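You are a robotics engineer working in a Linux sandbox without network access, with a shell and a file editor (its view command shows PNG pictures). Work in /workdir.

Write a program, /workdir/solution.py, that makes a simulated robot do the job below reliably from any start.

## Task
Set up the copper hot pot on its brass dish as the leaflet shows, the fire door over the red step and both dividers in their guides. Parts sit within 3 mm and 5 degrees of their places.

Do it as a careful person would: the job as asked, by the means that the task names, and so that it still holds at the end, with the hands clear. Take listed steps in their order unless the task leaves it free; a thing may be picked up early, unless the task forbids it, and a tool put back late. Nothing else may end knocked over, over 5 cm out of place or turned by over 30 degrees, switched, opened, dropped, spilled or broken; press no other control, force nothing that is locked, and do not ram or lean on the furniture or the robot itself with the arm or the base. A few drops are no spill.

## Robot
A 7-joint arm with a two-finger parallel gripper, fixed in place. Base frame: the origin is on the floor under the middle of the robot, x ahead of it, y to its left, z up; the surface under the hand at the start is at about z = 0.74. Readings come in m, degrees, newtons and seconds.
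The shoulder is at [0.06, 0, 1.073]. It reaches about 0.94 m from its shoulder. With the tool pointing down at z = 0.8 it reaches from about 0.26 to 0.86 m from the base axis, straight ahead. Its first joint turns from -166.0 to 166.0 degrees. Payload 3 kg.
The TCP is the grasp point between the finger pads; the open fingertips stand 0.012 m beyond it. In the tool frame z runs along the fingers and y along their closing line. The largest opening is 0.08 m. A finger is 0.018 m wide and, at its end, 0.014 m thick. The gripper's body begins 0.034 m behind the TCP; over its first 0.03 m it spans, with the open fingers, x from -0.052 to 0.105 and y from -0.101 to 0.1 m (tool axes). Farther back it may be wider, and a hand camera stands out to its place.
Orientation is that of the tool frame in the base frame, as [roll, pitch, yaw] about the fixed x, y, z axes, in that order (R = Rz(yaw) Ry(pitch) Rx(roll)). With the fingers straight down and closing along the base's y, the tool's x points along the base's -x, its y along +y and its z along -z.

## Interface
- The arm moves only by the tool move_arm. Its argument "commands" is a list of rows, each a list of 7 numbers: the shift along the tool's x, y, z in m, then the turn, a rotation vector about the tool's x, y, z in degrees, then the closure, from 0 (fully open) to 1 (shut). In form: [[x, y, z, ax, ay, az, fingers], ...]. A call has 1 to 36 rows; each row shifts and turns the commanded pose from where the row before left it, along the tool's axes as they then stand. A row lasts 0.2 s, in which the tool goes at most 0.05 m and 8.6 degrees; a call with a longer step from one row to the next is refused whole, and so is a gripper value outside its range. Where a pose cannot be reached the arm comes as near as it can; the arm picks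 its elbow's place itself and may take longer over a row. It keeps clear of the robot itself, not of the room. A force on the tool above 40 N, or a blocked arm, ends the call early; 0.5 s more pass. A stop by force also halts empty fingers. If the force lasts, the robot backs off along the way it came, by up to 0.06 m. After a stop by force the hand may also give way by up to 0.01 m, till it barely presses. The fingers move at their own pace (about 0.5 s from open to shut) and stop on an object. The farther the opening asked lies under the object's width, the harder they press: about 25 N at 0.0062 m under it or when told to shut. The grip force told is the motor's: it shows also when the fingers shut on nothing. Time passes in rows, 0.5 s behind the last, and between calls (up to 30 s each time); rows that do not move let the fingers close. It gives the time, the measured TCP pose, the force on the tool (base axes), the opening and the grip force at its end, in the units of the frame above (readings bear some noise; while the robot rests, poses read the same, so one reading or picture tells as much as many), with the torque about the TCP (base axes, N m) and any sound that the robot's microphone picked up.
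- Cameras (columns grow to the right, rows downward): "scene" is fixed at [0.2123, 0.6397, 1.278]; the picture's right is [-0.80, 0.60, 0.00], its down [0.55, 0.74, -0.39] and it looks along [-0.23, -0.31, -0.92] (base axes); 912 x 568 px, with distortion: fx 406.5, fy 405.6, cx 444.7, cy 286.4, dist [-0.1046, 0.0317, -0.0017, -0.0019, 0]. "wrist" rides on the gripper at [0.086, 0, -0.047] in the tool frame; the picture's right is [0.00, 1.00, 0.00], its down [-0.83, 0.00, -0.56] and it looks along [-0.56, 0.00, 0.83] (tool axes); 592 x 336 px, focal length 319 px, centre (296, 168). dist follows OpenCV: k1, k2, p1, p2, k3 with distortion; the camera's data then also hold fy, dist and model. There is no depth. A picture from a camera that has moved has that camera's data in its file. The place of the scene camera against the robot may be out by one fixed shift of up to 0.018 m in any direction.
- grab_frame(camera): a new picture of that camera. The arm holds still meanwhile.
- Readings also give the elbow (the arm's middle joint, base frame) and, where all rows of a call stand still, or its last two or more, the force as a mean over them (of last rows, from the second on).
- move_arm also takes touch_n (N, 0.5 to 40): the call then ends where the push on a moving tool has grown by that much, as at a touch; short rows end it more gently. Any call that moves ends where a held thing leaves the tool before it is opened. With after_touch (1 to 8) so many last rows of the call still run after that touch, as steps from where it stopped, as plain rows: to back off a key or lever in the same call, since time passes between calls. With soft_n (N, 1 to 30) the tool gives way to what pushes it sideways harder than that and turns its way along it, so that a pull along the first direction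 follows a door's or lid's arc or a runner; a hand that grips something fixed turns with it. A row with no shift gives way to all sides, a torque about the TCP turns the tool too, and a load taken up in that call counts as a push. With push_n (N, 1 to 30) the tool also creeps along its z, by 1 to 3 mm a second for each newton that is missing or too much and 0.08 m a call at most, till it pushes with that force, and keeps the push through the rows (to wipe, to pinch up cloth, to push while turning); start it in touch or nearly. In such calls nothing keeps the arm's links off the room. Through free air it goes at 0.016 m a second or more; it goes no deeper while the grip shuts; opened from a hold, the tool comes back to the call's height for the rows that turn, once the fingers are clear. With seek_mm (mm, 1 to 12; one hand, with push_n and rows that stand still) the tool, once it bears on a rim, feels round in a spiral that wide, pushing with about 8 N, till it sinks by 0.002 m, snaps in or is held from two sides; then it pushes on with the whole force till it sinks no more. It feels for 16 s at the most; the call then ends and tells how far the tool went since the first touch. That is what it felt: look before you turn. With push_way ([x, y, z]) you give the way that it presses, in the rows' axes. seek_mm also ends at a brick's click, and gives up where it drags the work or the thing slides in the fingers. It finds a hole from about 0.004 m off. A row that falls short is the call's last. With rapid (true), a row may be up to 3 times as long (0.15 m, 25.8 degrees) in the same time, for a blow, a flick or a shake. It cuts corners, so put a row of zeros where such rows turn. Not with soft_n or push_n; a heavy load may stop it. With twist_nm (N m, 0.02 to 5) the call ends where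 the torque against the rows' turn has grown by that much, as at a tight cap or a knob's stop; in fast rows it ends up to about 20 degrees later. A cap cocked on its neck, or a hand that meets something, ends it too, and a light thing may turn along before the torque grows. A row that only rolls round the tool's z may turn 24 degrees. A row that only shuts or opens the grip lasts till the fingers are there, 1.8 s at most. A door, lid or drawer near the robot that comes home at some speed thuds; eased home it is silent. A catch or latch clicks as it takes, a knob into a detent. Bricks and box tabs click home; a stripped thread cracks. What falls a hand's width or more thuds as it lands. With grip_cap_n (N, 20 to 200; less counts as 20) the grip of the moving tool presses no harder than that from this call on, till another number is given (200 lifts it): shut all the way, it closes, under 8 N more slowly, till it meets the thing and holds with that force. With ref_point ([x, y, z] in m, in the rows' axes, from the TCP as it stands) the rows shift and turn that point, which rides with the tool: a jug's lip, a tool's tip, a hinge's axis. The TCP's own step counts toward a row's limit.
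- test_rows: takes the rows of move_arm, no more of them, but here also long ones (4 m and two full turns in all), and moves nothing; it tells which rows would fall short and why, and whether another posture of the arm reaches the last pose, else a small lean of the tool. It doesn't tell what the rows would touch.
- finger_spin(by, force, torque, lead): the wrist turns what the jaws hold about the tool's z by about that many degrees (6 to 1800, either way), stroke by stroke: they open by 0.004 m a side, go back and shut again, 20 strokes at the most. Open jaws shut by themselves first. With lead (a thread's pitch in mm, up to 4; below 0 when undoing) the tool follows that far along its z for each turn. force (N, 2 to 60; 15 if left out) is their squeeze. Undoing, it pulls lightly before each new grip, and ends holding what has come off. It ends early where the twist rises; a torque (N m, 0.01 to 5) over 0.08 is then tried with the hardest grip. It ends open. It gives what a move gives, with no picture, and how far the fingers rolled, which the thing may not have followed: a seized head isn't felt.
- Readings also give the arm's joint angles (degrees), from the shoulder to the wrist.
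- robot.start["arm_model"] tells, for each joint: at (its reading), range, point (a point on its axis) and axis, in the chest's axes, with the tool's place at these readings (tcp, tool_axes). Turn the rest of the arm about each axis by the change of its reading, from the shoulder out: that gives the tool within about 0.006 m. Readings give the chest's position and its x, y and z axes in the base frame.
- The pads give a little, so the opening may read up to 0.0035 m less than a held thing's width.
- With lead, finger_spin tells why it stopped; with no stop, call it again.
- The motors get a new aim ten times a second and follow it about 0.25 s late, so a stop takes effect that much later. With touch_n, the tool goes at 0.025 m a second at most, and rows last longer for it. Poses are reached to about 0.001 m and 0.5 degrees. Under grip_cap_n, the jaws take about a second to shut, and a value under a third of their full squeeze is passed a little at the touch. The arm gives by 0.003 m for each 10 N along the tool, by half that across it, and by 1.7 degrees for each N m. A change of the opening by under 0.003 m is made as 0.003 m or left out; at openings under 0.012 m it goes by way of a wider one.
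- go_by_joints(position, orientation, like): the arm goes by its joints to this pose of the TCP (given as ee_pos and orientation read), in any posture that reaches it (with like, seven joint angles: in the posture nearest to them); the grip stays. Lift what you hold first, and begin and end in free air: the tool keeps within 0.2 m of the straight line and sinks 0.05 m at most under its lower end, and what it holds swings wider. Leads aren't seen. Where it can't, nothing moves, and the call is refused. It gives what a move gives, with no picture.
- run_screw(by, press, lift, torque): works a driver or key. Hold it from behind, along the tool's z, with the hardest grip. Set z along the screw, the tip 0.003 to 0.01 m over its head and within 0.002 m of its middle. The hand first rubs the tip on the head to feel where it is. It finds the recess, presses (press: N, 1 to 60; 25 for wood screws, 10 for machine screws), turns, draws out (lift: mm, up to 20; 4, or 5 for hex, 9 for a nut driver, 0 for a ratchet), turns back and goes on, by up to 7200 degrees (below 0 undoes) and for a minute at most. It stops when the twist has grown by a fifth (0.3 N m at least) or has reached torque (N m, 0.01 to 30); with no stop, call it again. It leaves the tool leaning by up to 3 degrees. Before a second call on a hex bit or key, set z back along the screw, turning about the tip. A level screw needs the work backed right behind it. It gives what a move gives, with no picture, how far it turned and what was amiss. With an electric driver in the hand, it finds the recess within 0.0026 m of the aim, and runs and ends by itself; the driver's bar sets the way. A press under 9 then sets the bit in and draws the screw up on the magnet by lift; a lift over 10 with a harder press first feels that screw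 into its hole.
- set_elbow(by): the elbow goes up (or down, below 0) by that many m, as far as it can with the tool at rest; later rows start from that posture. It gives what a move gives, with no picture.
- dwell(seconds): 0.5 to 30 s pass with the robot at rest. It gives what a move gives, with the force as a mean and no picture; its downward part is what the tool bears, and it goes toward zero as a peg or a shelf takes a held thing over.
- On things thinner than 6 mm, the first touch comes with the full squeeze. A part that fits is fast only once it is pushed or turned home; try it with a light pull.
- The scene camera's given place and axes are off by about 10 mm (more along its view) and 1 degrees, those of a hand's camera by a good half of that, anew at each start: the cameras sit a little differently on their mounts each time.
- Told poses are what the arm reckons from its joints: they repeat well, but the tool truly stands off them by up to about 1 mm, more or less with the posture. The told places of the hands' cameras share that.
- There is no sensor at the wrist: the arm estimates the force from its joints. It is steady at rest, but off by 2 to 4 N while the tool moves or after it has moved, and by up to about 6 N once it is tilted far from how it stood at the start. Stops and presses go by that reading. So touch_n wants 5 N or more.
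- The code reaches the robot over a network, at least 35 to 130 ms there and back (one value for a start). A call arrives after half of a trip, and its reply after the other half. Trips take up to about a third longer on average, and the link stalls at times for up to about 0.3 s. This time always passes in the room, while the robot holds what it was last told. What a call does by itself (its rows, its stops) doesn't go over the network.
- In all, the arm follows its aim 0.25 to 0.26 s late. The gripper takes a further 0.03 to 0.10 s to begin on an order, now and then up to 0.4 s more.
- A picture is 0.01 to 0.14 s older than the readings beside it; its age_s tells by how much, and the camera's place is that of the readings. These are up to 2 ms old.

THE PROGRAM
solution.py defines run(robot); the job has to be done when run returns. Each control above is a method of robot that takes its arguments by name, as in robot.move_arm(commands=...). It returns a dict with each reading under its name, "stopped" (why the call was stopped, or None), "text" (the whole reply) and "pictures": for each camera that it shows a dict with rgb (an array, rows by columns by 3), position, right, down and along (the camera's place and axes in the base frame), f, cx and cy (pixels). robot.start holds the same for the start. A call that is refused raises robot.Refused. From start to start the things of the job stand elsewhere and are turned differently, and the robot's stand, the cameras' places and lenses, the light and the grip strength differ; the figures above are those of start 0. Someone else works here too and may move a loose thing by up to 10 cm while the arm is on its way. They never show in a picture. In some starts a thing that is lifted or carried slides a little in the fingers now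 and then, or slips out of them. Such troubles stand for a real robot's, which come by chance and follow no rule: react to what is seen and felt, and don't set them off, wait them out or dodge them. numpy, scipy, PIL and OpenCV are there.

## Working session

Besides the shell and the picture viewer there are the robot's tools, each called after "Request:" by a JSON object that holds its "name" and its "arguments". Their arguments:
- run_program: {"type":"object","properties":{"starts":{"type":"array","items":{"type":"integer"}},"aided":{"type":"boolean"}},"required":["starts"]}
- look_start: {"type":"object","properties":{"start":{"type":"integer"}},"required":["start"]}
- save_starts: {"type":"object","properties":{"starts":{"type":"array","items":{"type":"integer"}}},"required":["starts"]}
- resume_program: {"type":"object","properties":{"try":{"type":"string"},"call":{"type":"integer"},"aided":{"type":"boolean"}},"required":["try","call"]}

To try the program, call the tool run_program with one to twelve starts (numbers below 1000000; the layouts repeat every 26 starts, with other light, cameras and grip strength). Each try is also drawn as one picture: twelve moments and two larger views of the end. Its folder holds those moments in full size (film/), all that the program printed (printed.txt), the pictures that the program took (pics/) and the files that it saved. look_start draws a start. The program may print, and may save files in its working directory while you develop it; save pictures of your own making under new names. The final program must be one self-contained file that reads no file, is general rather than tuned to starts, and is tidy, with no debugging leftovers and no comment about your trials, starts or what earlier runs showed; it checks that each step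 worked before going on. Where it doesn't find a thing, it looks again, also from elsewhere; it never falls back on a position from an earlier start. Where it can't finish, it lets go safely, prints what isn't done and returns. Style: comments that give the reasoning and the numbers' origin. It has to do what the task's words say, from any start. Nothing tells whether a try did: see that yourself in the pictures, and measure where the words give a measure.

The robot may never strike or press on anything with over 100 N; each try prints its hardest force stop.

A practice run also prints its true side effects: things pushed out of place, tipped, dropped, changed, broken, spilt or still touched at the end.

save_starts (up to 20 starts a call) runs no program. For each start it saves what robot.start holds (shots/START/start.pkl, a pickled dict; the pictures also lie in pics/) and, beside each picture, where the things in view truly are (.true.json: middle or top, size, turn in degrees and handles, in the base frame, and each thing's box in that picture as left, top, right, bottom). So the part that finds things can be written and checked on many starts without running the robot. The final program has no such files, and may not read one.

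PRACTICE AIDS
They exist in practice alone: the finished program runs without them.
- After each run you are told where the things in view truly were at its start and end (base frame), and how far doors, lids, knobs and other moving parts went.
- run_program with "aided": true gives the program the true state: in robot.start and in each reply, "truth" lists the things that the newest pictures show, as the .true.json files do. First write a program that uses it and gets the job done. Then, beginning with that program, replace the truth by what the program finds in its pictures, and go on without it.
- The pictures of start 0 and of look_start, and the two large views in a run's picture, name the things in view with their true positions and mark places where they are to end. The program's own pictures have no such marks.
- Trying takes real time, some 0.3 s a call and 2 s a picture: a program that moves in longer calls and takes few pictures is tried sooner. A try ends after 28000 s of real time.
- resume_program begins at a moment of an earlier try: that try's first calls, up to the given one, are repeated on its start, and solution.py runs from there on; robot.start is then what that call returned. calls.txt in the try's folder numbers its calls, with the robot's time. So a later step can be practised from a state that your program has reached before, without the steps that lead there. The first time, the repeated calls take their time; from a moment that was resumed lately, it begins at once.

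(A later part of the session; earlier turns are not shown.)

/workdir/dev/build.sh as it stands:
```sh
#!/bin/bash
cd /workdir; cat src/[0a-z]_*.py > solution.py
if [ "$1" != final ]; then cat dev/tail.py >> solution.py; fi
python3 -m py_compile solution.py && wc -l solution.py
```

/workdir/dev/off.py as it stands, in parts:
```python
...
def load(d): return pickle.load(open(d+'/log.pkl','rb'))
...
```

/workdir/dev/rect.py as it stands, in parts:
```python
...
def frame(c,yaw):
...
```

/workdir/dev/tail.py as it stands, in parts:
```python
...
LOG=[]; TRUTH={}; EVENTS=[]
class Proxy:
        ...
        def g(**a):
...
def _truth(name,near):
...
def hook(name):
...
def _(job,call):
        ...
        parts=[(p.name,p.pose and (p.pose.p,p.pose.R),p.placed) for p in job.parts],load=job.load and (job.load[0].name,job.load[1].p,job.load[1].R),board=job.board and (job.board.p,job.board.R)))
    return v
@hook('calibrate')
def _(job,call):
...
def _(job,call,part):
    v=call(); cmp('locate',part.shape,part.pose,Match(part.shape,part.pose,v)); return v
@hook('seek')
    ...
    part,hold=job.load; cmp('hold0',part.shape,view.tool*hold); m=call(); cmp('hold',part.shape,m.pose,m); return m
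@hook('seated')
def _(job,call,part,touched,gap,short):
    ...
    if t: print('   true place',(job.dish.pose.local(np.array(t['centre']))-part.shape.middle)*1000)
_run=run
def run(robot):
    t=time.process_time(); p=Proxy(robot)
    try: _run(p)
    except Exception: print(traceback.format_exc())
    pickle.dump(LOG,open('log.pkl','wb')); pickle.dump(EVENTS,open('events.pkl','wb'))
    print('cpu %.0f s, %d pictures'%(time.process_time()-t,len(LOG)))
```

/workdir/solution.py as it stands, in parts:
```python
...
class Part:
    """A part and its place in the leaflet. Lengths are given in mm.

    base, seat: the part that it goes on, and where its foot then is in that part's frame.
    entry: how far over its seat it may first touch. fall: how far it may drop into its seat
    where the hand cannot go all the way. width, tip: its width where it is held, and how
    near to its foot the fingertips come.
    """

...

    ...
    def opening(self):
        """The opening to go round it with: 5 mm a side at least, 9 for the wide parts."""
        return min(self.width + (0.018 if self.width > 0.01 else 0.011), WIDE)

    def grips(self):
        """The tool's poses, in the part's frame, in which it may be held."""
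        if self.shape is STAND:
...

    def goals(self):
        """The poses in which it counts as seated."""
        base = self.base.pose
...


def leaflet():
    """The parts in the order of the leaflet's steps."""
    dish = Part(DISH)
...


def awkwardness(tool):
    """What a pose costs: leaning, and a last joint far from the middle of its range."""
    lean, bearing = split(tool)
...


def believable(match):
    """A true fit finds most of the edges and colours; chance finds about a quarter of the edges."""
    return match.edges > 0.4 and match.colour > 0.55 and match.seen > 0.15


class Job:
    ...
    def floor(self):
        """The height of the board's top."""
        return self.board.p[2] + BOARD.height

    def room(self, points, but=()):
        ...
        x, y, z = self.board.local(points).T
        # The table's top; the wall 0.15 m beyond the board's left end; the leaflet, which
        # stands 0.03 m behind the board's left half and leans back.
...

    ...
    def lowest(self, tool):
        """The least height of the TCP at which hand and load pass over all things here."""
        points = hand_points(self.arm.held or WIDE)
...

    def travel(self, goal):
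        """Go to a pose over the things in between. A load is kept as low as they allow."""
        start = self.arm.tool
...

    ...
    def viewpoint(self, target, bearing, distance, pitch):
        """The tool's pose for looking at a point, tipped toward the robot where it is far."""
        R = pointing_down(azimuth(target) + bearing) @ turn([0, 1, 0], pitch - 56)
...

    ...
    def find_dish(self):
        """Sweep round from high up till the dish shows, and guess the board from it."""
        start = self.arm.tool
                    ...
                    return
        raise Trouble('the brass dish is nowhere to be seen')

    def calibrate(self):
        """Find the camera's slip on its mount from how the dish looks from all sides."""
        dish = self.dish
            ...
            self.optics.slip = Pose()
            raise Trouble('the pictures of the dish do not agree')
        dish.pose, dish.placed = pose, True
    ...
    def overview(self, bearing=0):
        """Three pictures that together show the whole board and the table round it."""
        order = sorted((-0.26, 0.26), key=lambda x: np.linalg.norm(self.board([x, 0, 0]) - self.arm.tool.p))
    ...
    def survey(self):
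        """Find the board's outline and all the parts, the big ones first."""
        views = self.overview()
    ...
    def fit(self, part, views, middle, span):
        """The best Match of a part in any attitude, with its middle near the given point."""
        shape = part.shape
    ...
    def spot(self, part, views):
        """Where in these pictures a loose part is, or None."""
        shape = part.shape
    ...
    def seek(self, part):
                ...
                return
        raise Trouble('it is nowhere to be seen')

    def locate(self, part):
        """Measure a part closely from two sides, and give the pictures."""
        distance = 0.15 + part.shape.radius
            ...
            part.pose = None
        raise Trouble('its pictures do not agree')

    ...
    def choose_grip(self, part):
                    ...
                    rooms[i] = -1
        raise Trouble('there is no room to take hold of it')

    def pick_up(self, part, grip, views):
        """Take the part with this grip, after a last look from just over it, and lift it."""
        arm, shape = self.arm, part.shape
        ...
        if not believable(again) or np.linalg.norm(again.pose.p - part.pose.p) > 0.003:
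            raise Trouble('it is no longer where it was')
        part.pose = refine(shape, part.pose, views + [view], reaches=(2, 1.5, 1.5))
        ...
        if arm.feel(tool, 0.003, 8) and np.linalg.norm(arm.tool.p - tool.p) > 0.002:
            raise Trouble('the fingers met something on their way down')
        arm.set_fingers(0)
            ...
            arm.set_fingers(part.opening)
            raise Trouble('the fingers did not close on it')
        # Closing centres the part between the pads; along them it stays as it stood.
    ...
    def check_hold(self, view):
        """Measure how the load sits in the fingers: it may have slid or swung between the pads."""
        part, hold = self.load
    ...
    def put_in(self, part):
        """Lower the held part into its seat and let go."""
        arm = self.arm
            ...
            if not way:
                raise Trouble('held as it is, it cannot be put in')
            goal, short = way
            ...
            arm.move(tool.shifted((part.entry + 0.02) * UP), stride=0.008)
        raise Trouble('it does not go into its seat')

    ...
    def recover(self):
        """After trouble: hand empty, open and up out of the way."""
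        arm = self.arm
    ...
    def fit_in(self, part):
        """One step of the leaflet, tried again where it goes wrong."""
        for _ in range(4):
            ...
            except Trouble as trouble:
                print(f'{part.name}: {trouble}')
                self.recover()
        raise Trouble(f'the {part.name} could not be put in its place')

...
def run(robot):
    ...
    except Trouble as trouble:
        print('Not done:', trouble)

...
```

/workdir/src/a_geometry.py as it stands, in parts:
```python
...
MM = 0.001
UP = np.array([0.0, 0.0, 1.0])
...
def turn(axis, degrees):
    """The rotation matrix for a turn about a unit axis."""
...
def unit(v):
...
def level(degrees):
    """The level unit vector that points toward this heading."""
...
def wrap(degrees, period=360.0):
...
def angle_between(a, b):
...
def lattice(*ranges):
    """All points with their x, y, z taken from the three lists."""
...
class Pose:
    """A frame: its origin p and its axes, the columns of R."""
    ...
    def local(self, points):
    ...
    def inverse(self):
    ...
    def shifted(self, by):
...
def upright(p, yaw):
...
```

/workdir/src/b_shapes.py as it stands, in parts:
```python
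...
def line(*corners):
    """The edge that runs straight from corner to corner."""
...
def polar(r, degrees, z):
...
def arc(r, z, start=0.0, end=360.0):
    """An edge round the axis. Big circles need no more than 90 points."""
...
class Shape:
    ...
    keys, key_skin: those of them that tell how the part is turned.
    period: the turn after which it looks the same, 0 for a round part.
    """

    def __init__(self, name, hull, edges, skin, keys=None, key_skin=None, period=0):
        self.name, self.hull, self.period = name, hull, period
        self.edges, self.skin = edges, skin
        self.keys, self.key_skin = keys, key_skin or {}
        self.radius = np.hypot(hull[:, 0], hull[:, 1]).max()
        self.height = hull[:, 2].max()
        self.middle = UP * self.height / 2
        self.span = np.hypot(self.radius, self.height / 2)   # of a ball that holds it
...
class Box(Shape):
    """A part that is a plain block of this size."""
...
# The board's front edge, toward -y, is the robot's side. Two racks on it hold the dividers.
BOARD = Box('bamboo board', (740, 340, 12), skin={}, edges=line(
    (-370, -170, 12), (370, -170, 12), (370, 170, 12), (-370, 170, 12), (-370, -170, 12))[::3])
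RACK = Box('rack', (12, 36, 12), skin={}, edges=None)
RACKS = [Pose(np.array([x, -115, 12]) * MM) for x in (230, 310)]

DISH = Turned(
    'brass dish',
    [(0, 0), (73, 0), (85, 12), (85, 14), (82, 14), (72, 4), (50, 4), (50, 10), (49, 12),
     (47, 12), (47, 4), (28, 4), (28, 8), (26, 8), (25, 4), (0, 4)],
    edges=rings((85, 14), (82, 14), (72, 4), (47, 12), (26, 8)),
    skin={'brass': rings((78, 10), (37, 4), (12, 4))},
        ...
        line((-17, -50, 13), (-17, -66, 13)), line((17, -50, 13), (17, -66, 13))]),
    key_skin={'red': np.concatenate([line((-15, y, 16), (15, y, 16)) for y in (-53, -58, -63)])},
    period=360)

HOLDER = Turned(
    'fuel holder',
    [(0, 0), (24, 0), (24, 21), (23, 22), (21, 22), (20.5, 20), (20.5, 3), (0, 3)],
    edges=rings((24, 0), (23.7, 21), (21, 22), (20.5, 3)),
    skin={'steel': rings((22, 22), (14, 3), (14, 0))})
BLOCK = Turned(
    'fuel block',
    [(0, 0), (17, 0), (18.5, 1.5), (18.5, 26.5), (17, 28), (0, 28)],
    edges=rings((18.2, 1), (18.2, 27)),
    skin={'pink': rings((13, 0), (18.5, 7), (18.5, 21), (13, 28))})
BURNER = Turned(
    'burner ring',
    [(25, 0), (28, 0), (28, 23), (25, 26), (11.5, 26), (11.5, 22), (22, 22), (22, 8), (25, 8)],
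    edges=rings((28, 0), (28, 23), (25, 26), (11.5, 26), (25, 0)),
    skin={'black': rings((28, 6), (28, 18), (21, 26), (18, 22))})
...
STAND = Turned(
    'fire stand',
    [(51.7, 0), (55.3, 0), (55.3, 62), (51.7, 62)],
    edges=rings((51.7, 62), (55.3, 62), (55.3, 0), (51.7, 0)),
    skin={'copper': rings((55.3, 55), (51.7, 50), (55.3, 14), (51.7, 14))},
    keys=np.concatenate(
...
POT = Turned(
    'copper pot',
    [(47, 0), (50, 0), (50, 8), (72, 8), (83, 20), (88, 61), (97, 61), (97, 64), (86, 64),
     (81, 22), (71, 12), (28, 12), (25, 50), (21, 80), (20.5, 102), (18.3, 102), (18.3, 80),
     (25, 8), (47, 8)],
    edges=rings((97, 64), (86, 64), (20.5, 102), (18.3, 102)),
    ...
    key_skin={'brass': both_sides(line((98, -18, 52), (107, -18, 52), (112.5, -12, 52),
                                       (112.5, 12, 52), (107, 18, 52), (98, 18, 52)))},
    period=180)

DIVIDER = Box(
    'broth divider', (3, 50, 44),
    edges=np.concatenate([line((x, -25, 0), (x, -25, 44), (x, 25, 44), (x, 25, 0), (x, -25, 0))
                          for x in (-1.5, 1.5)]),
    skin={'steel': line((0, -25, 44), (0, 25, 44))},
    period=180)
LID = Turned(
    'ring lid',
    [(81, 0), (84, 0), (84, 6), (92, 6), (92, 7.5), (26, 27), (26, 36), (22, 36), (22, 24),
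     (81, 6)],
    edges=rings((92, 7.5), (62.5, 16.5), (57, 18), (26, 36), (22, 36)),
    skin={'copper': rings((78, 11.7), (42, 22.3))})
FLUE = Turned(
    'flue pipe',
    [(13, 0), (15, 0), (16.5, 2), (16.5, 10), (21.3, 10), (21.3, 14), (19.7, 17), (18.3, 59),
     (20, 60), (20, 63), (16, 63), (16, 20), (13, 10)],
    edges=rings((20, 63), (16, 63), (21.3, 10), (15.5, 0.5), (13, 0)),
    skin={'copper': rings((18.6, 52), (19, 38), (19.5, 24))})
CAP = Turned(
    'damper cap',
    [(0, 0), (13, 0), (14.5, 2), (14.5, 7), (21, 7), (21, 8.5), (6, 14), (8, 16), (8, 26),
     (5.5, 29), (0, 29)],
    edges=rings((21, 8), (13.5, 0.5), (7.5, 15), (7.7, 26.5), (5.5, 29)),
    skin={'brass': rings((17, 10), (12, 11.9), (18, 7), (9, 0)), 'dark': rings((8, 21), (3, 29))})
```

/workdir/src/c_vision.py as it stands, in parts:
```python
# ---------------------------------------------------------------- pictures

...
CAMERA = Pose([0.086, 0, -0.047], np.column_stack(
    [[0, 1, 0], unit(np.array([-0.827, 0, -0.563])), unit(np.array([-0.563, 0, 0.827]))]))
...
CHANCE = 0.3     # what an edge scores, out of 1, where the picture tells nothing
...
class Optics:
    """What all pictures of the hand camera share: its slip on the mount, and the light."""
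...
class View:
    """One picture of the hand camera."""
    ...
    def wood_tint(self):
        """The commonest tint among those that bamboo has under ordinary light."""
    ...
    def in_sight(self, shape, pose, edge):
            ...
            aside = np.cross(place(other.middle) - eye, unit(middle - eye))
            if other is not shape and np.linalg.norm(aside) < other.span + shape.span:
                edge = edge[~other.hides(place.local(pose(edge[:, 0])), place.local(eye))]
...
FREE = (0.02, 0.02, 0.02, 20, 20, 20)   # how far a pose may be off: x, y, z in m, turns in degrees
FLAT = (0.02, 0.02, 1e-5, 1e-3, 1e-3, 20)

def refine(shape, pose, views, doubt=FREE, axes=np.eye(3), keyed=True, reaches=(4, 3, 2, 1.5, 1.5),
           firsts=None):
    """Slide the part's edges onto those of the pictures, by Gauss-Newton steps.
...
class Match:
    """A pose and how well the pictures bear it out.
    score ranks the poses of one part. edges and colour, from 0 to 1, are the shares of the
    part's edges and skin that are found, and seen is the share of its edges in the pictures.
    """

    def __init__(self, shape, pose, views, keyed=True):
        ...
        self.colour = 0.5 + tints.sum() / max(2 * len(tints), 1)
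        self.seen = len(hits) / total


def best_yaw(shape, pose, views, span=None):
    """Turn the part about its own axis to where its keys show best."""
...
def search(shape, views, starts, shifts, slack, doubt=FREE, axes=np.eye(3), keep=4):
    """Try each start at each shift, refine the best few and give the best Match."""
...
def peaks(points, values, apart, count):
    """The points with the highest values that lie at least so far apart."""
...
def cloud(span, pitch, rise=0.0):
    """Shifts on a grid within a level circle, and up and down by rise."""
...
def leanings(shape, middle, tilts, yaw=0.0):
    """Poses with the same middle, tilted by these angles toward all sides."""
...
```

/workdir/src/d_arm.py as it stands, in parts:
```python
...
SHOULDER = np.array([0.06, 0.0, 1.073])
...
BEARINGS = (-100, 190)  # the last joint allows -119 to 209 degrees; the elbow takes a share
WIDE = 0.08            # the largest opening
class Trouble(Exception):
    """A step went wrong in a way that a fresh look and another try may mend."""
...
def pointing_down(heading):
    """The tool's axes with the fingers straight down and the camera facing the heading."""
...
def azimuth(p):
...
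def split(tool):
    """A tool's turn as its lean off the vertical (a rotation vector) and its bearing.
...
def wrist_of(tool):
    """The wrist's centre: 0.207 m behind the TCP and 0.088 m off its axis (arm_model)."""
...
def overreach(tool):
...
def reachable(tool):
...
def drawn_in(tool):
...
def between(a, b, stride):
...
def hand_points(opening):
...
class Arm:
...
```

View /tmp/a.png

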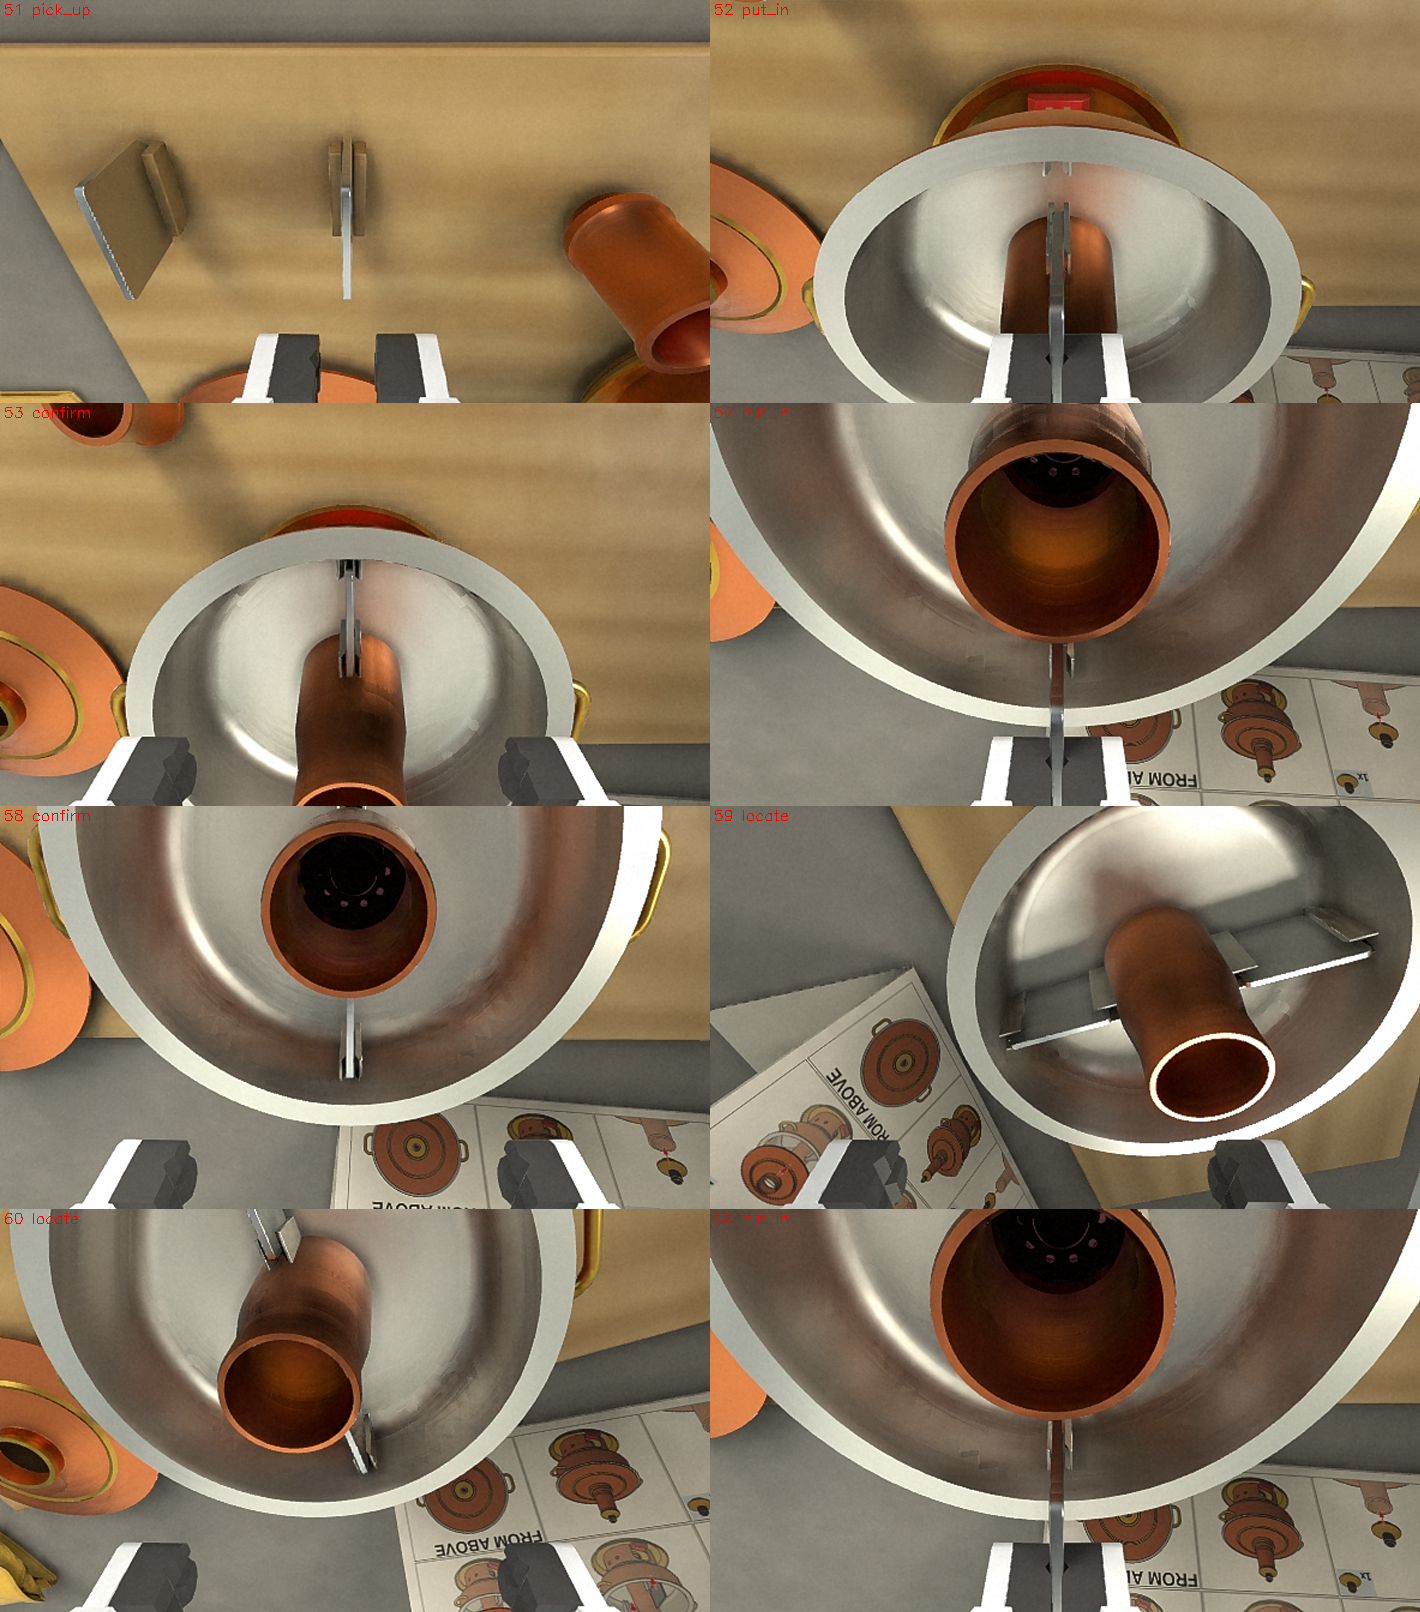

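```bash
cd /workdir && python3 - <<'E'
s=open('src/b_shapes.py').read()
s=s.replace("""    period: the turn after which it looks the same, 0 for a round part.
    \"\"\"

    def __init__(self, name, hull, edges, skin, keys=None, key_skin=None, period=0):
        self.name, self.hull, self.period = name, hull, period
        self.edges, self.skin = edges, skin
""","""    period: the turn after which it looks the same, 0 for a round part.
    fittings: blocks that stand out from it, as (size, middle of the foot).
    \"\"\"

    def __init__(self, name, hull, edges=None, skin=None, keys=None, key_skin=None, period=0,
                 fittings=()):
        self.name, self.hull, self.period = name, hull, period
        self.edges, self.skin = edges, skin or {}
        self.fittings = [(Box(name, size), Pose(np.array(at) * MM)) for size, at in fittings]
""")
s=s.replace("""BOARD = Box('bamboo board', (740, 340, 12), skin={}, edges=line(
    (-370, -170, 12), (370, -170, 12), (370, 170, 12), (-370, 170, 12), (-370, -170, 12))[::3])
RACK = Box('rack', (12, 36, 12), skin={}, edges=None)
RACKS = [Pose(np.array([x, -115, 12]) * MM) for x in (230, 310)]
""","""BOARD = Box(
    'bamboo board', (740, 340, 12),
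    edges=line((-370, -170, 12), (370, -170, 12), (370, 170, 12), (-370, 170, 12), (-370, -170, 12))[::3],
    fittings=[((12, 36, 12), (x, -115, 12)) for x in (230, 310)])
RACKS = [place for _, place in BOARD.fittings]
""")
s=s.replace("""for y in (-53, -58, -63)])},
    period=360)""","""for y in (-53, -58, -63)])},
    period=360, fittings=[((34, 16, 13), (0, -58, 4))])""")
s=s.replace("""(107, 18, 52), (98, 18, 52)))},
    period=180)""","""(107, 18, 52), (98, 18, 52)))},
    period=180,
    fittings=[((10, 10, 38), (0, y, 12)) for y in (-78, -31, 31, 78)]
    + [((28, 44, 8), (x, 0, 48)) for x in (-102, 102)])""")
open('src/b_shapes.py','w').write(s)
s=open('src/c_vision.py').read()
s=s.replace("if other is not shape and np.linalg.norm(aside) < other.span + shape.span:","if len(edge) and np.linalg.norm(aside) < other.span + shape.span:")
s=s.replace("""        self.seen = len(hits) / total
""","""        self.count, self.seen = len(hits), len(hits) / total
""")
s=s.replace("""    part's edges and skin that are found, and seen is the share of its edges in the pictures.
""","""    part's edges and skin that are found. count is the number of its edge points that are in
    the pictures, and seen their share.
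""")
open('src/c_vision.py','w').write(s)
E
cat > src/e_job.py <<'E'
# ---------------------------------------------------------------- the leaflet

class Part:
    """A part and its place in the leaflet. Lengths are given in mm.

    base, seat: the part that it goes on, and where its foot then is in that part's frame.
    entry: how far over its seat it may first touch. fall: how far it may drop into its seat
    where the hand cannot go all the way. width, tip: its width where it is held, and how
    near to its foot the fingertips come.
    """

    def __init__(self, shape, base=None, seat=(0, 0, 0), entry=0, fall=0, width=0, tip=0):
        self.shape, self.name, self.base = shape, shape.name, base
        self.seat = Pose(np.array(seat) * MM)
        self.entry, self.fall, self.width, self.tip = entry * MM, fall * MM, width * MM, tip * MM
        self.pose = None      # where it is, as far as is known
        self.last = None      # where its middle was when it went missing
        self.placed = False

    @property
    def middle(self):
        return self.pose(self.shape.middle)

    @property
    def opening(self):
        """The opening to go round it with: 5 mm a side at least, 9 for the wide parts."""
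        return min(self.width + (0.018 if self.width > 0.01 else 0.011), WIDE)

    def lose(self):
        self.last, self.pose, self.placed = self.middle, None, False

    def grips(self, leans):
        """The tool's poses, in the part's frame, in which it may be held."""
        if self.shape is STAND:
            # Too wide for the jaws: pinch its wall, 30 degrees or more away from the notches.
            holds = [(polar(0.0535, a, 0), a + side) for a in range(0, 360, 15)
                     if abs(wrap(a, 180)) >= 30 for side in (-90, 90)]
        elif self.shape is DIVIDER:
            holds = [((0, y, 0), a) for a in (90, 270) for y in (0, -0.008, 0.008, -0.015, 0.015)]
        else:
            holds = [((0, 0, 0), a) for a in range(0, 360, 15)]
        # The tool may lean about its closing line. The fingertips stand 12 mm beyond the
        # TCP and their corners 9 mm beside it.
        return [Pose(at + UP * (self.tip + np.abs(level(lean)) @ [0.012, 0.009, 0]),
                     pointing_down(heading) @ turn([0, 1, 0], lean))
                for at, heading in holds for lean in leans]

    def place(self):
        """Its seat on its base. Each seat has over 1 mm of play, and up to 0.7 mm of that
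        goes toward the dish's axis, so that errors do not add up along the stack."""
        base, dish = self.base.pose, self.base
        while dish.base:
            dish = dish.base
        back = (dish.pose.p - base.p) * [1, 1, 0]
        back = back * min(1, 0.7 * MM / (np.linalg.norm(back) + 1e-9))
        yaw = dish.pose.yaw + wrap(base.yaw - dish.pose.yaw, 180) * bool(self.base.shape.period)
        return upright(base.p + back, yaw) * self.seat

    def goals(self):
        """The poses in which it counts as seated."""
        return [self.place() * upright((0, 0, 0), a) for a in range(0, 360, self.shape.period or 15)]

    def seated(self):
        """Whether it is within the task's 3 mm and 5 degrees, less a margin for the measuring."""
        place, period = self.place(), self.shape.period
        off = np.linalg.norm(place.local(self.middle) - self.shape.middle)
        turned = abs(wrap(self.pose.yaw - place.yaw, period)) if period else 0
        return off < 0.0028 and self.pose.tilt < 4.5 and turned < 4


def leaflet():
    """The parts in the order of the leaflet's steps."""
    dish = Part(DISH)
    holder = Part(HOLDER, dish, (0, 0, 4), entry=4, width=48, tip=10)
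    block = Part(BLOCK, holder, (0, 0, 3.5), entry=19, fall=8, width=37, tip=17)
    burner = Part(BURNER, holder, (0, 0, 14), entry=17, width=56, tip=10)
    stand = Part(STAND, dish, (0, 0, 4), entry=13, width=4, tip=43)
    pot = Part(POT, stand, (0, 0, 54), entry=8, width=42, tip=81)
    near, far = (Part(DIVIDER, pot, (0, y, 12), entry=38, fall=22, width=3, tip=36) for y in (-54, 54))
    lid = Part(LID, pot, (0, 0, 58), entry=44, width=52, tip=28)
    flue = Part(FLUE, pot, (0, 0, 92), entry=10, width=38, tip=37)
    cap = Part(CAP, flue, (0, 0, 56), entry=7, width=16, tip=15)
    return [dish, holder, block, burner, stand, pot, near, far, lid, flue, cap]


def awkwardness(tool):
    """What a pose costs: leaning, and a last joint far from the middle of its range."""
    lean, bearing = split(tool)
    return np.degrees(np.linalg.norm(lean)) / 8 + (abs(bearing - 20) / 90) ** 2


def believable(match):
    """A true fit finds most of the edges and colours; chance finds about a quarter of the edges."""
    return match.edges > 0.4 and match.colour > 0.55 and match.seen > 0.15


class Job:
    def __init__(self, robot):
        self.robot, self.arm, self.optics = robot, Arm(robot), Optics()
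        self.parts = leaflet()
        self.dish = self.parts[0]
        self.board = None   # its pose; its foot is the table's top
        self.load = None    # the part in the hand, and its pose in the tool frame
        self.stale = False  # whether a part has gone from its place since the last search

    # ------------------------------------------------------------ room to move

    @property
    def floor(self):
        """The height of the board's top."""
        return self.board.p[2] + BOARD.height

    def things(self, but=None):
        """The shapes and poses of all that stands on the board, but for one part."""
        found = [(shape, self.board * place) for shape, place in BOARD.fittings]
        for part in self.parts:
            if part.pose and part is not but:
                found.append((part.shape, part.pose))
                found += [(shape, part.pose * place) for shape, place in part.shape.fittings]
        return found

    def room(self, points, but=None):
        """How far the points are from the nearest thing, leaving out one part."""
        x, y, z = self.board.local(points).T
        # The table's top; the wall 0.15 m beyond the board's left end; the leaflet, which
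        # stands 0.03 m behind the board's left half and leans back.
        gaps = [z.min(), x.min() + 0.52, np.maximum(0.2 + 0.3 * z - y, x - 0.1).min()]
        for shape, pose in [(BOARD, self.board)] + self.things(but):
            rough = np.linalg.norm(points - pose(shape.middle), axis=1) - shape.span
            near = rough < 0.03
            gaps.append(shape.distance(pose.local(points[near])).min() if near.any() else rough.min())
        return min(gaps)

    def hand_room(self, tool, opening, but=None):
        wrist = wrist_of(tool) + 0.065 * np.array([-UP, *[level(a) for a in range(0, 360, 90)]])
        return self.room(np.concatenate([tool(hand_points(opening)), wrist]), but)

    def lowest(self, tool):
        """The least height of the TCP at which hand and load pass over all things here."""
        points = hand_points(self.arm.held or WIDE)
        if self.load:
            points = np.concatenate([points, self.load[1](self.load[0].shape.hull)])
        points = points @ tool.R.T + tool.p * [1, 1, 0]
        # The low parts, up to 29 mm, are passed over wherever someone may have put them.
        least = self.floor + 0.04 - points[:, 2].min()
        z = self.floor + 0.36
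        while z > least:
            spare = self.room(points + z * UP) - 0.015
            if spare < 0.003:
                return z
            z -= spare
        return least

    def travel(self, goal):
        """Go to a pose over the things in between. A load is kept as low as they allow."""
        start = self.arm.tool
        way = [start] + between(start, goal, 0.025)
        need = np.array([self.lowest(pose) for pose in way])
        need = np.maximum(need, np.maximum(np.r_[need[1:], 0], np.r_[0, need[:-1]]))
        if not self.load:
            need = np.maximum(need, [pose.p[2] for pose in way])
        need[[0, -1]] = np.maximum(need[[0, -1]], [start.p[2], goal.p[2]])
        # No dipping between two high stretches.
        heights = np.minimum(np.maximum.accumulate(need), np.maximum.accumulate(need[::-1])[::-1])
        way = [drawn_in(Pose([*pose.p[:2], z], pose.R)) for pose, z in zip(way, heights)]
        self.arm.move(*way, goal, stride=0.03 if self.load else 0.045)

    # ------------------------------------------------------------ looking

    def picture(self):
        return View(self.robot.grab_frame(camera='wrist')['pictures']['wrist'], self.arm.width, self.optics)

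    def viewpoint(self, target, bearing, distance, pitch):
        """The tool's pose for looking at a point, tipped toward the robot where it is far."""
        R = pointing_down(azimuth(target) + bearing) @ turn([0, 1, 0], pitch - 56)
        tool = Pose(target - R @ CAMERA([0, 0, distance]), R)
        for _ in range(20):
            if overreach(tool) > -0.01:
                tool = tool.turned(turn(level(azimuth(target) + 90), -2), target)
        return tool

    def look(self, target, side, distance, pitch=56):
        """A picture of a point from a side, which counts from the board's far side."""
        bearing = np.clip(wrap(self.board.yaw + 90 - azimuth(target)) + side, BEARINGS[0] + 15, BEARINGS[1] - 15)
        self.arm.opening = WIDE
        tool = self.viewpoint(target, bearing, distance, pitch)
        while self.hand_room(tool, WIDE) < 0.03 and distance < 0.45:
            distance += 0.02
            tool = self.viewpoint(target, bearing, distance, pitch)
        self.travel(drawn_in(tool))
        return self.picture()

    def find_dish(self):
        """Sweep round from high up till the dish shows, and guess the board from it."""
        start = self.arm.tool
        for swept in (0, -35, 35, -70, 70, -105, 105):
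            heading = azimuth(start.p) + swept
            if abs(heading) > 130:
                continue
            self.arm.move(Pose([*self.arm.tool.p[:2], 1.08], self.arm.tool.R),
                          Pose([*(SHOULDER + 0.46 * level(heading))[:2], 1.08], pointing_down(heading)))
            view = self.picture()
            self.optics.wood = view.wood_tint()[1]
            # The table is at about 0.74 m, the board 12 mm thick.
            middle = [*(SHOULDER + 0.62 * level(heading))[:2], 0.752]
            places = cloud(0.42, 0.006) + middle
            scores = view.scores(DISH, Pose(), places, 0.006)
            for place in peaks(places, scores, 0.05, 3):
                match = search(DISH, [view], [Pose(place)], cloud(0.009, 0.003, 0.018), 0.003,
                               (0.02, 0.02, 0.02, 1, 1, 1))
                if believable(match) and match.seen > 0.7:
                    self.dish.pose = upright(match.pose.p, best_yaw(DISH, match.pose, [view]).yaw)
                    self.board = self.dish.pose * Pose([0, -0.045, -BOARD.height])
                    return
        raise Trouble('the brass dish is nowhere to be seen')

    def calibrate(self):
        """Find the camera's slip on its mount from how the dish looks from all sides."""
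        dish = self.dish
        views = [self.look(dish.middle, side, distance, pitch) for side, distance, pitch
                 in ((170, 0.25, 56), (90, 0.24, 72), (10, 0.2, 56), (0, 0.28, 42), (-75, 0.25, 56))[::-1]]
        self.optics.wood = max(view.wood_tint() for view in views)[1]
        loose = (0.02, 0.02, 0.02, 1, 1, 1)
        firsts = [search(DISH, [view], [dish.pose], cloud(0.03, 0.003, 0.018), 0.003, loose).pose
                  for view in views]
        firsts = [best_yaw(DISH, pose, [view]) for pose, view in zip(firsts, views)]
        pose = refine(DISH, upright(firsts[0].p, firsts[0].yaw), views, (0.03, 0.03, 0.03, 1e-3, 1e-3, 20),
                      reaches=(2, 4, 3, 2, 1.5, 1.5, 1.5), firsts=firsts)
        if min(Match(DISH, pose, [view]).edges for view in views) < 0.5:
            self.optics.slip = Pose()
            raise Trouble('the pictures of the dish do not agree')
        dish.pose, dish.placed = pose, True
        self.board = pose * Pose([0, -0.045, -BOARD.height])

    def overview(self, side=0):
        """Three pictures that together show the whole board and the table round it."""
        order = sorted((-0.26, 0.26), key=lambda x: np.linalg.norm(self.board([x, 0, 0]) - self.arm.tool.p))
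        return [self.look(self.board([x, -0.065, 0.03]), side, 0.38, 62) for x in (order[0], 0, order[1])]

    def survey(self):
        """Find the board's outline and all the parts, the big ones first."""
        views = self.overview()
        starts = [self.board * upright((0, 0, 0), a) for a in (0, -2, 2, -5, 5)]
        self.board = search(BOARD, views, starts, cloud(0.1, 0.004), 0.004, FLAT).pose
        for part, rack in zip((p for p in self.parts if p.shape is DIVIDER), RACKS):
            part.pose = self.board * rack
        for part in sorted(self.parts, key=lambda p: -p.shape.radius):
            if not part.pose:
                part.pose = self.spot(part, views)

    def aim(self, views, part):
        """Let the pictures allow for all that may hide this part."""
        for view in views:
            view.blockers = self.things(but=part)

    def fit(self, part, views, middle, span):
        """The best Match of a part in any attitude, with its middle near the given point."""
        shape = part.shape
        self.aim(views, part)
        if shape is DIVIDER:
            starts = leanings(shape, middle, [0], self.board.yaw)
        elif shape.radius > 0.05:
            starts = leanings(shape, middle, [0, 6, 12])
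        else:
            starts = leanings(shape, middle, [0, 14, 28, 90, 180] + [126] * (shape is CAP))
        match = search(shape, views, starts, cloud(span, 0.003, 0.009), 0.003)
        if shape.keys is not None:
            match = Match(shape, refine(shape, best_yaw(shape, match.pose, views), views), views)
        if part.pose:
            expected = Match(shape, refine(shape, part.pose, views, NEAR), views)
            match = max(match, expected, key=lambda m: m.score)
        if shape is BLOCK and match.pose.tilt > 90:
            match.pose *= Pose(shape.height * UP, turn([1, 0, 0], 180))
        return match

    def spot(self, part, views, near=None):
        """Where in these pictures a loose part is, or None."""
        shape = part.shape
        places = self.board(lattice(np.arange(-0.5, 0.5, 0.006), np.arange(-0.24, 0.24, 0.006), [0.009]))
        if near is not None:
            places = places[np.linalg.norm((places - near)[:, :2], axis=1) < 0.14]
        for other in self.parts:
            if other.pose and other is not part and other.shape is not DIVIDER:
                places = places[np.linalg.norm((places - other.middle)[:, :2], axis=1) > other.shape.radius]
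        if not len(places):
            return None
        if shape.radius > 0.05:
            for view in views:
                view.blockers = []
            values = sum(view.scores(shape, Pose(), places, 0.006) for view in views)
        else:
            values = spots(shape, views, places + shape.middle)
        matches = []
        for place in peaks(places, values, 0.03, 8):
            match = self.fit(part, views, place + shape.middle, 0.015)
            if believable(match):
                matches.append(match)
                if (match.edges - CHANCE) * match.seen ** 0.5 > 0.25:
                    break
        return max(matches, key=lambda m: (m.edges - CHANCE) * m.seen ** 0.5).pose if matches else None

    def seek(self, part):
        """Search for a missing part: round its last place first, then on the whole table."""
        if part.last is not None:
            views = [self.look(part.last, side, 0.33, 62) for side in (20, -20)]
            part.pose = self.spot(part, views, part.last)
        for side in (0, 50, -50):
            part.pose = part.pose or self.spot(part, self.overview(side))

    def notice(self, views, but=None):
        """Give up the places of loose parts which these pictures should show and do not."""
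        for part in self.parts:
            if part.pose and not part.placed and part is not but:
                self.aim(views, part)
                if Match(part.shape, part.pose, views).count > 60:
                    match = Match(part.shape, refine(part.shape, part.pose, views, NEAR, reaches=(6, 4, 2, 1.5)), views)
                    if match.edges < 0.35 or match.colour < 0.35:
                        print(f'{part.name}: it has been moved')
                        part.lose()
                        self.stale = True

    def locate(self, part):
        """Measure a part closely from two sides, and give the pictures."""
        distance = 0.15 + part.shape.radius
        for sides in ((55, -55), (100, -10), (140, 30)):
            if not part.pose:
                self.seek(part)
            if not part.pose:
                raise Trouble('it is nowhere to be seen')
            views = [self.look(part.middle, side, distance) for side in sides]
            match = self.fit(part, views, part.middle, 0.018)
            if all(believable(Match(part.shape, match.pose, [view])) for view in views):
                part.pose = match.pose
                self.notice(views, but=part)
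                return views
            part.lose()
        raise Trouble('its pictures do not agree')

    # ------------------------------------------------------------ picking up

    def way_to(self, part, hold, goals, entry, fall):
        """The best of the goals for a part held like this, and how far short the hand must stop."""
        goals = [g for g in goals if reachable(g * hold.inverse())
                 and reachable(g.shifted((entry + 0.02) * UP) * hold.inverse())]
        goals.sort(key=lambda g: awkwardness(g * hold.inverse()))
        for short in np.arange(0, fall + MM, 2 * MM):
            for goal in goals:
                tool = goal.shifted(short * UP) * hold.inverse()
                if min(self.hand_room(tool, w, part) for w in (part.width, part.opening)) > 0.5 * MM:
                    return goal, short
        return None

    def way_in(self, part, hold):
        return self.way_to(part, hold, part.goals(), part.entry, part.fall)

    def way_down(self, part, hold, near):
        """The same for standing it upright on a free spot of the board near a point."""
        if part.shape is DIVIDER:
            spots = [self.board * rack for rack in RACKS]
            spots = [s for s in spots if self.room(s([[0, 0, 0.03]]), part) > 0.01]
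        else:
            margin = part.shape.radius
            places = self.board(lattice(np.arange(margin - 0.37, 0.37 - margin, 0.02),
                                        np.arange(margin - 0.17, 0.17 - margin, 0.02), [BOARD.height]))
            places = sorted(places, key=lambda p: np.linalg.norm(p - near))
            column = np.concatenate([arc(r * (margin / MM + 12), z)[::2, 0] for r in (0.3, 0.65, 1) for z in (8, 25)])
            spots = itertools.islice((Pose(p) for p in places if self.room(column + p, part) > 0.007), 0, 60, 4)
        for spot in spots:
            turns = range(0, 360, 180 if part.shape is DIVIDER else 30)
            way = self.way_to(part, hold, [spot * upright((0, 0, 0), a) for a in turns], 0.012, 0)
            if way:
                return way
        return None

    def choose_grip(self, part, leans, onward):
        """The handiest grip that has room round the part and allows the way onward, or None."""
        body = hand_points(part.opening)
        body = body[body[:, 2] < -0.03]
        grips = [g for g in part.grips(leans) if angle_between((part.pose * g).axis, -UP) < 60
                 and reachable(part.pose * g) and part.shape.distance(g(body)).min() > 0.002]
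        grips.sort(key=lambda g: awkwardness(part.pose * g) + angle_between(g.axis, -UP) / 6
                   + (abs(g.p[1]) / 0.008 if part.shape is DIVIDER else 0))
        rooms = {}
        for wanted in (0.009, 0.005, 0.002, 0.0):
            for i, grip in enumerate(grips):
                if i not in rooms:
                    tool = part.pose * grip
                    rooms[i] = min(self.hand_room(tool.shifted(-back * tool.axis), part.opening, part)
                                   for back in (0, 0.02, 0.045))
                if rooms[i] > wanted:
                    if onward(grip.inverse()):
                        return grip
                    rooms[i] = -1
        return None

    def pick_up(self, part, grip, views):
        """Take the part with this grip, after a last look from just over it, and lift it."""
        arm, shape = self.arm, part.shape
        tool = part.pose * grip
        arm.opening = part.opening
        self.travel(drawn_in(tool.shifted(-0.045 * tool.axis)))
        view = self.picture()
        self.aim(views + [view], part)
        again = Match(shape, refine(shape, part.pose, [view], (0.003, 0.003, 0.001, 1, 1, 1)), [view])
        if not believable(again) or np.linalg.norm(again.pose.p - part.pose.p) > 0.003:
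            part.lose()
            raise Trouble('it is no longer where it was')
        part.pose = refine(shape, part.pose, views + [view], reaches=(2, 1.5, 1.5))
        tool = part.pose * grip
        arm.move(tool.shifted(-0.03 * tool.axis), stride=0.01)
        if arm.feel(tool, 0.003, 8) and np.linalg.norm(arm.tool.p - tool.p) > 0.002:
            raise Trouble('the fingers met something on their way down')
        arm.set_fingers(0)
        if abs(arm.width - part.width) > min(0.004, part.width / 2):
            arm.set_fingers(part.opening)
            raise Trouble('the fingers did not close on it')
        # Closing centres the part between the pads; along them it stays as it stood.
        hold = grip.inverse()
        hold = hold.shifted((arm.tool.local(part.pose.p) - hold.p) * [1, 0, 1])
        arm.held, self.load, part.pose = arm.width, (part, hold), None
        self.check_hold(self.picture())
        arm.move(drawn_in(arm.tool.shifted(0.03 * UP)), stride=0.008)

    def check_hold(self, view):
        """Measure how the load sits in the fingers: it may have slid or swung between the pads."""
        part, hold = self.load
        tool = view.tool
        starts = [(tool * hold).turned(turn(tool.R[:, 1], a), tool.p) for a in (0, -4, 4, -8, 8)]
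        shifts = lattice(np.arange(-4, 5) * 1.5 * MM, [0], np.arange(-4, 8) * 1.5 * MM) @ tool.R.T
        match = search(part.shape, [view], starts, shifts, 1.5 * MM, (0.004, 0.0003, 0.004, 1, 4, 0.1), tool.R)
        return match

    # ------------------------------------------------------------ putting in place

    def put_in(self, part):
        """Lower the held part into its seat and let go."""
        arm = self.arm
        way = self.way_in(part, self.load[1])
        if not way:
            raise Trouble('held as it is, it cannot be put in')
        goal, short = way
        tool = goal * self.load[1].inverse()
        self.travel(tool.shifted((part.entry + 0.02) * UP))
        self.check_hold(self.picture())
        # Where it meets a rim on its way, try again 1.5 mm to each side.
        for aside in [np.zeros(3)] + [1.5 * MM * level(a) for a in (0, 180, 90, 270)]:
            arm.move(tool.shifted(aside + (part.entry + 0.004) * UP), stride=0.008)
            touched = arm.feel(tool.shifted(aside + (short or -0.003) * UP))
            gap = arm.tool.p[2] - tool.p[2]
            self.felt(part, touched, gap, short)
            if not touched or gap < short + 0.003:
                self.let_go(goal)
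                return
            arm.move(tool.shifted(aside + (part.entry + 0.004) * UP), stride=0.008)
        raise Trouble('it does not go into its seat')

    def felt(self, *a):
        pass

    def put_down(self):
        """Stand the held part upright on the board and let go."""
        part, hold = self.load
        way = self.way_down(part, hold, self.arm.tool.p)
        if not way:
            raise Trouble('there is no room to put it down')
        tool = way[0] * hold.inverse()
        self.travel(tool.shifted(0.03 * UP))
        self.arm.move(tool.shifted(0.018 * UP), stride=0.008)
        self.arm.feel(tool.shifted(-0.002 * UP))
        self.let_go(way[0])

    def let_go(self, pose):
        """Open round the load, which then stands at this pose, and back away from it."""
        part, arm = self.load[0], self.arm
        arm.set_fingers(part.opening)
        part.pose, self.load = pose, None
        arm.move(drawn_in(arm.tool.shifted(0.04 * unit(UP - arm.tool.axis))), stride=0.008)

    # ------------------------------------------------------------ the steps

    def recover(self):
        """After trouble: hand empty, open and up out of the way."""
        arm = self.arm
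        if self.load and arm.held:
            self.put_down()
        elif self.load:
            part, hold = self.load
            part.last, self.load = (arm.tool * hold)(part.shape.middle), None
            part.last[2] = self.floor
        arm.move(drawn_in(arm.tool.shifted(0.04 * UP)), stride=0.01)

    def fit_in(self, part):
        """One step of the leaflet, tried again where it goes wrong."""
        for _ in range(8):
            try:
                if self.stale:
                    self.stale = False
                    for other in self.parts:
                        if not other.pose:
                            self.seek(other)
                views = self.locate(part)
                if part.seated():
                    part.placed = True
                    return
                if self.stale:
                    continue
                grip = self.choose_grip(part, range(-48, 49, 8), lambda hold: self.way_in(part, hold))
                if grip:
                    self.pick_up(part, grip, views)
                    self.put_in(part)
                    continue
                grip = self.choose_grip(part, range(-80, 81, 5), lambda hold: self.way_down(part, hold, part.middle))
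                if not grip:
                    raise Trouble('there is no room to take hold of it')
                self.pick_up(part, grip, views)
                self.put_down()
            except Trouble as trouble:
                print(f'{part.name}: {trouble}')
                self.recover()
        raise Trouble(f'the {part.name} could not be put in its place')

    def work(self):
        self.find_dish()
        self.calibrate()
        self.survey()
        for part in self.parts[1:]:
            self.fit_in(part)


def run(robot):
    job = Job(robot)
    try:
        job.work()
    except Trouble as trouble:
        print('Not done:', trouble)
E
python3 - <<'E'
s=open('/workdir/src/c_vision.py').read()
s=s.replace("FLAT = (","NEAR = (0.003, 0.003, 0.003, 3, 3, 3)\nFLAT = (")
open('/workdir/src/c_vision.py','w').write(s)
s=open('/workdir/dev/tail.py').read()
a=s.index("@hook('seated')"); b=s.index("_run=run")
s=s[:a]+'''@hook('felt')
def _(job,call,part,touched,gap,short):
    print('   seat: touched',touched,'gap %.1f short %.0f'%(gap*1000,short*1000),'lean %.0f bearing %.0f'%(angle_between(job.arm.tool.axis,-UP),split(job.arm.tool)[1]),job.arm.reading['contact_force'])
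@hook('put_down')
def _(job,call):
    print('   put_down, call %d'%job.robot.n); call()
'''+s[b:]
s=s.replace("""Match(part.shape,part.pose,v)); return v""","""(job.aim(v,part),Match(part.shape,part.pose,v))[1])
    off=part.place().local(part.middle)-part.shape.middle
    if np.linalg.norm(off)<.02:
        t=_truth(part.name,part.middle); d=_truth('brass dish',0)
        print('   off place',off*1000,'seated',part.seated(),'true rel dish',t and (upright(TRUTH['dish']['centre'],TRUTH['dish']['yaw']).local(np.array(t['centre']))-part.shape.middle+[0,0,.008])*1000)
    return v""")
s=s.replace("""    return v
@hook('calibrate')""","""    for t in LOG[-1]['truth']:
        if t['name']=='brass dish': TRUTH['dish']=t
    return v
@hook('calibrate')""")
s=s.replace("t and (upright","t and 'dish' in TRUTH and (upright")
s=s.replace("""    print('cpu %.0f s""","""    txt=sys.stdout.buf.getvalue(); sys.stdout=sys.stdout.old; open('full.txt','w').write(txt)
    print('\\n'.join([l for l in txt.split('\\n') if l and (not l.startswith(('  ','==')) or 'STOP' in l or 'File' in l or 'put_down' in l)]))
    print('cpu %.0f s""")
s=s.replace("""    t=time.process_time(); p=Proxy(robot)
""","""    t=time.process_time(); p=Proxy(robot); sys.stdout=Tee()
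""")
s=s.replace("_run=run","""import sys,io
class Tee:
    def __init__(s): s.old=sys.stdout; s.buf=io.StringIO()
    def write(s,x): s.buf.write(x)
    def flush(s): pass
_run=run""")
open('/workdir/dev/tail.py','w').write(s)
E
dev/build.sh
```

```text
1404 solution.py
```

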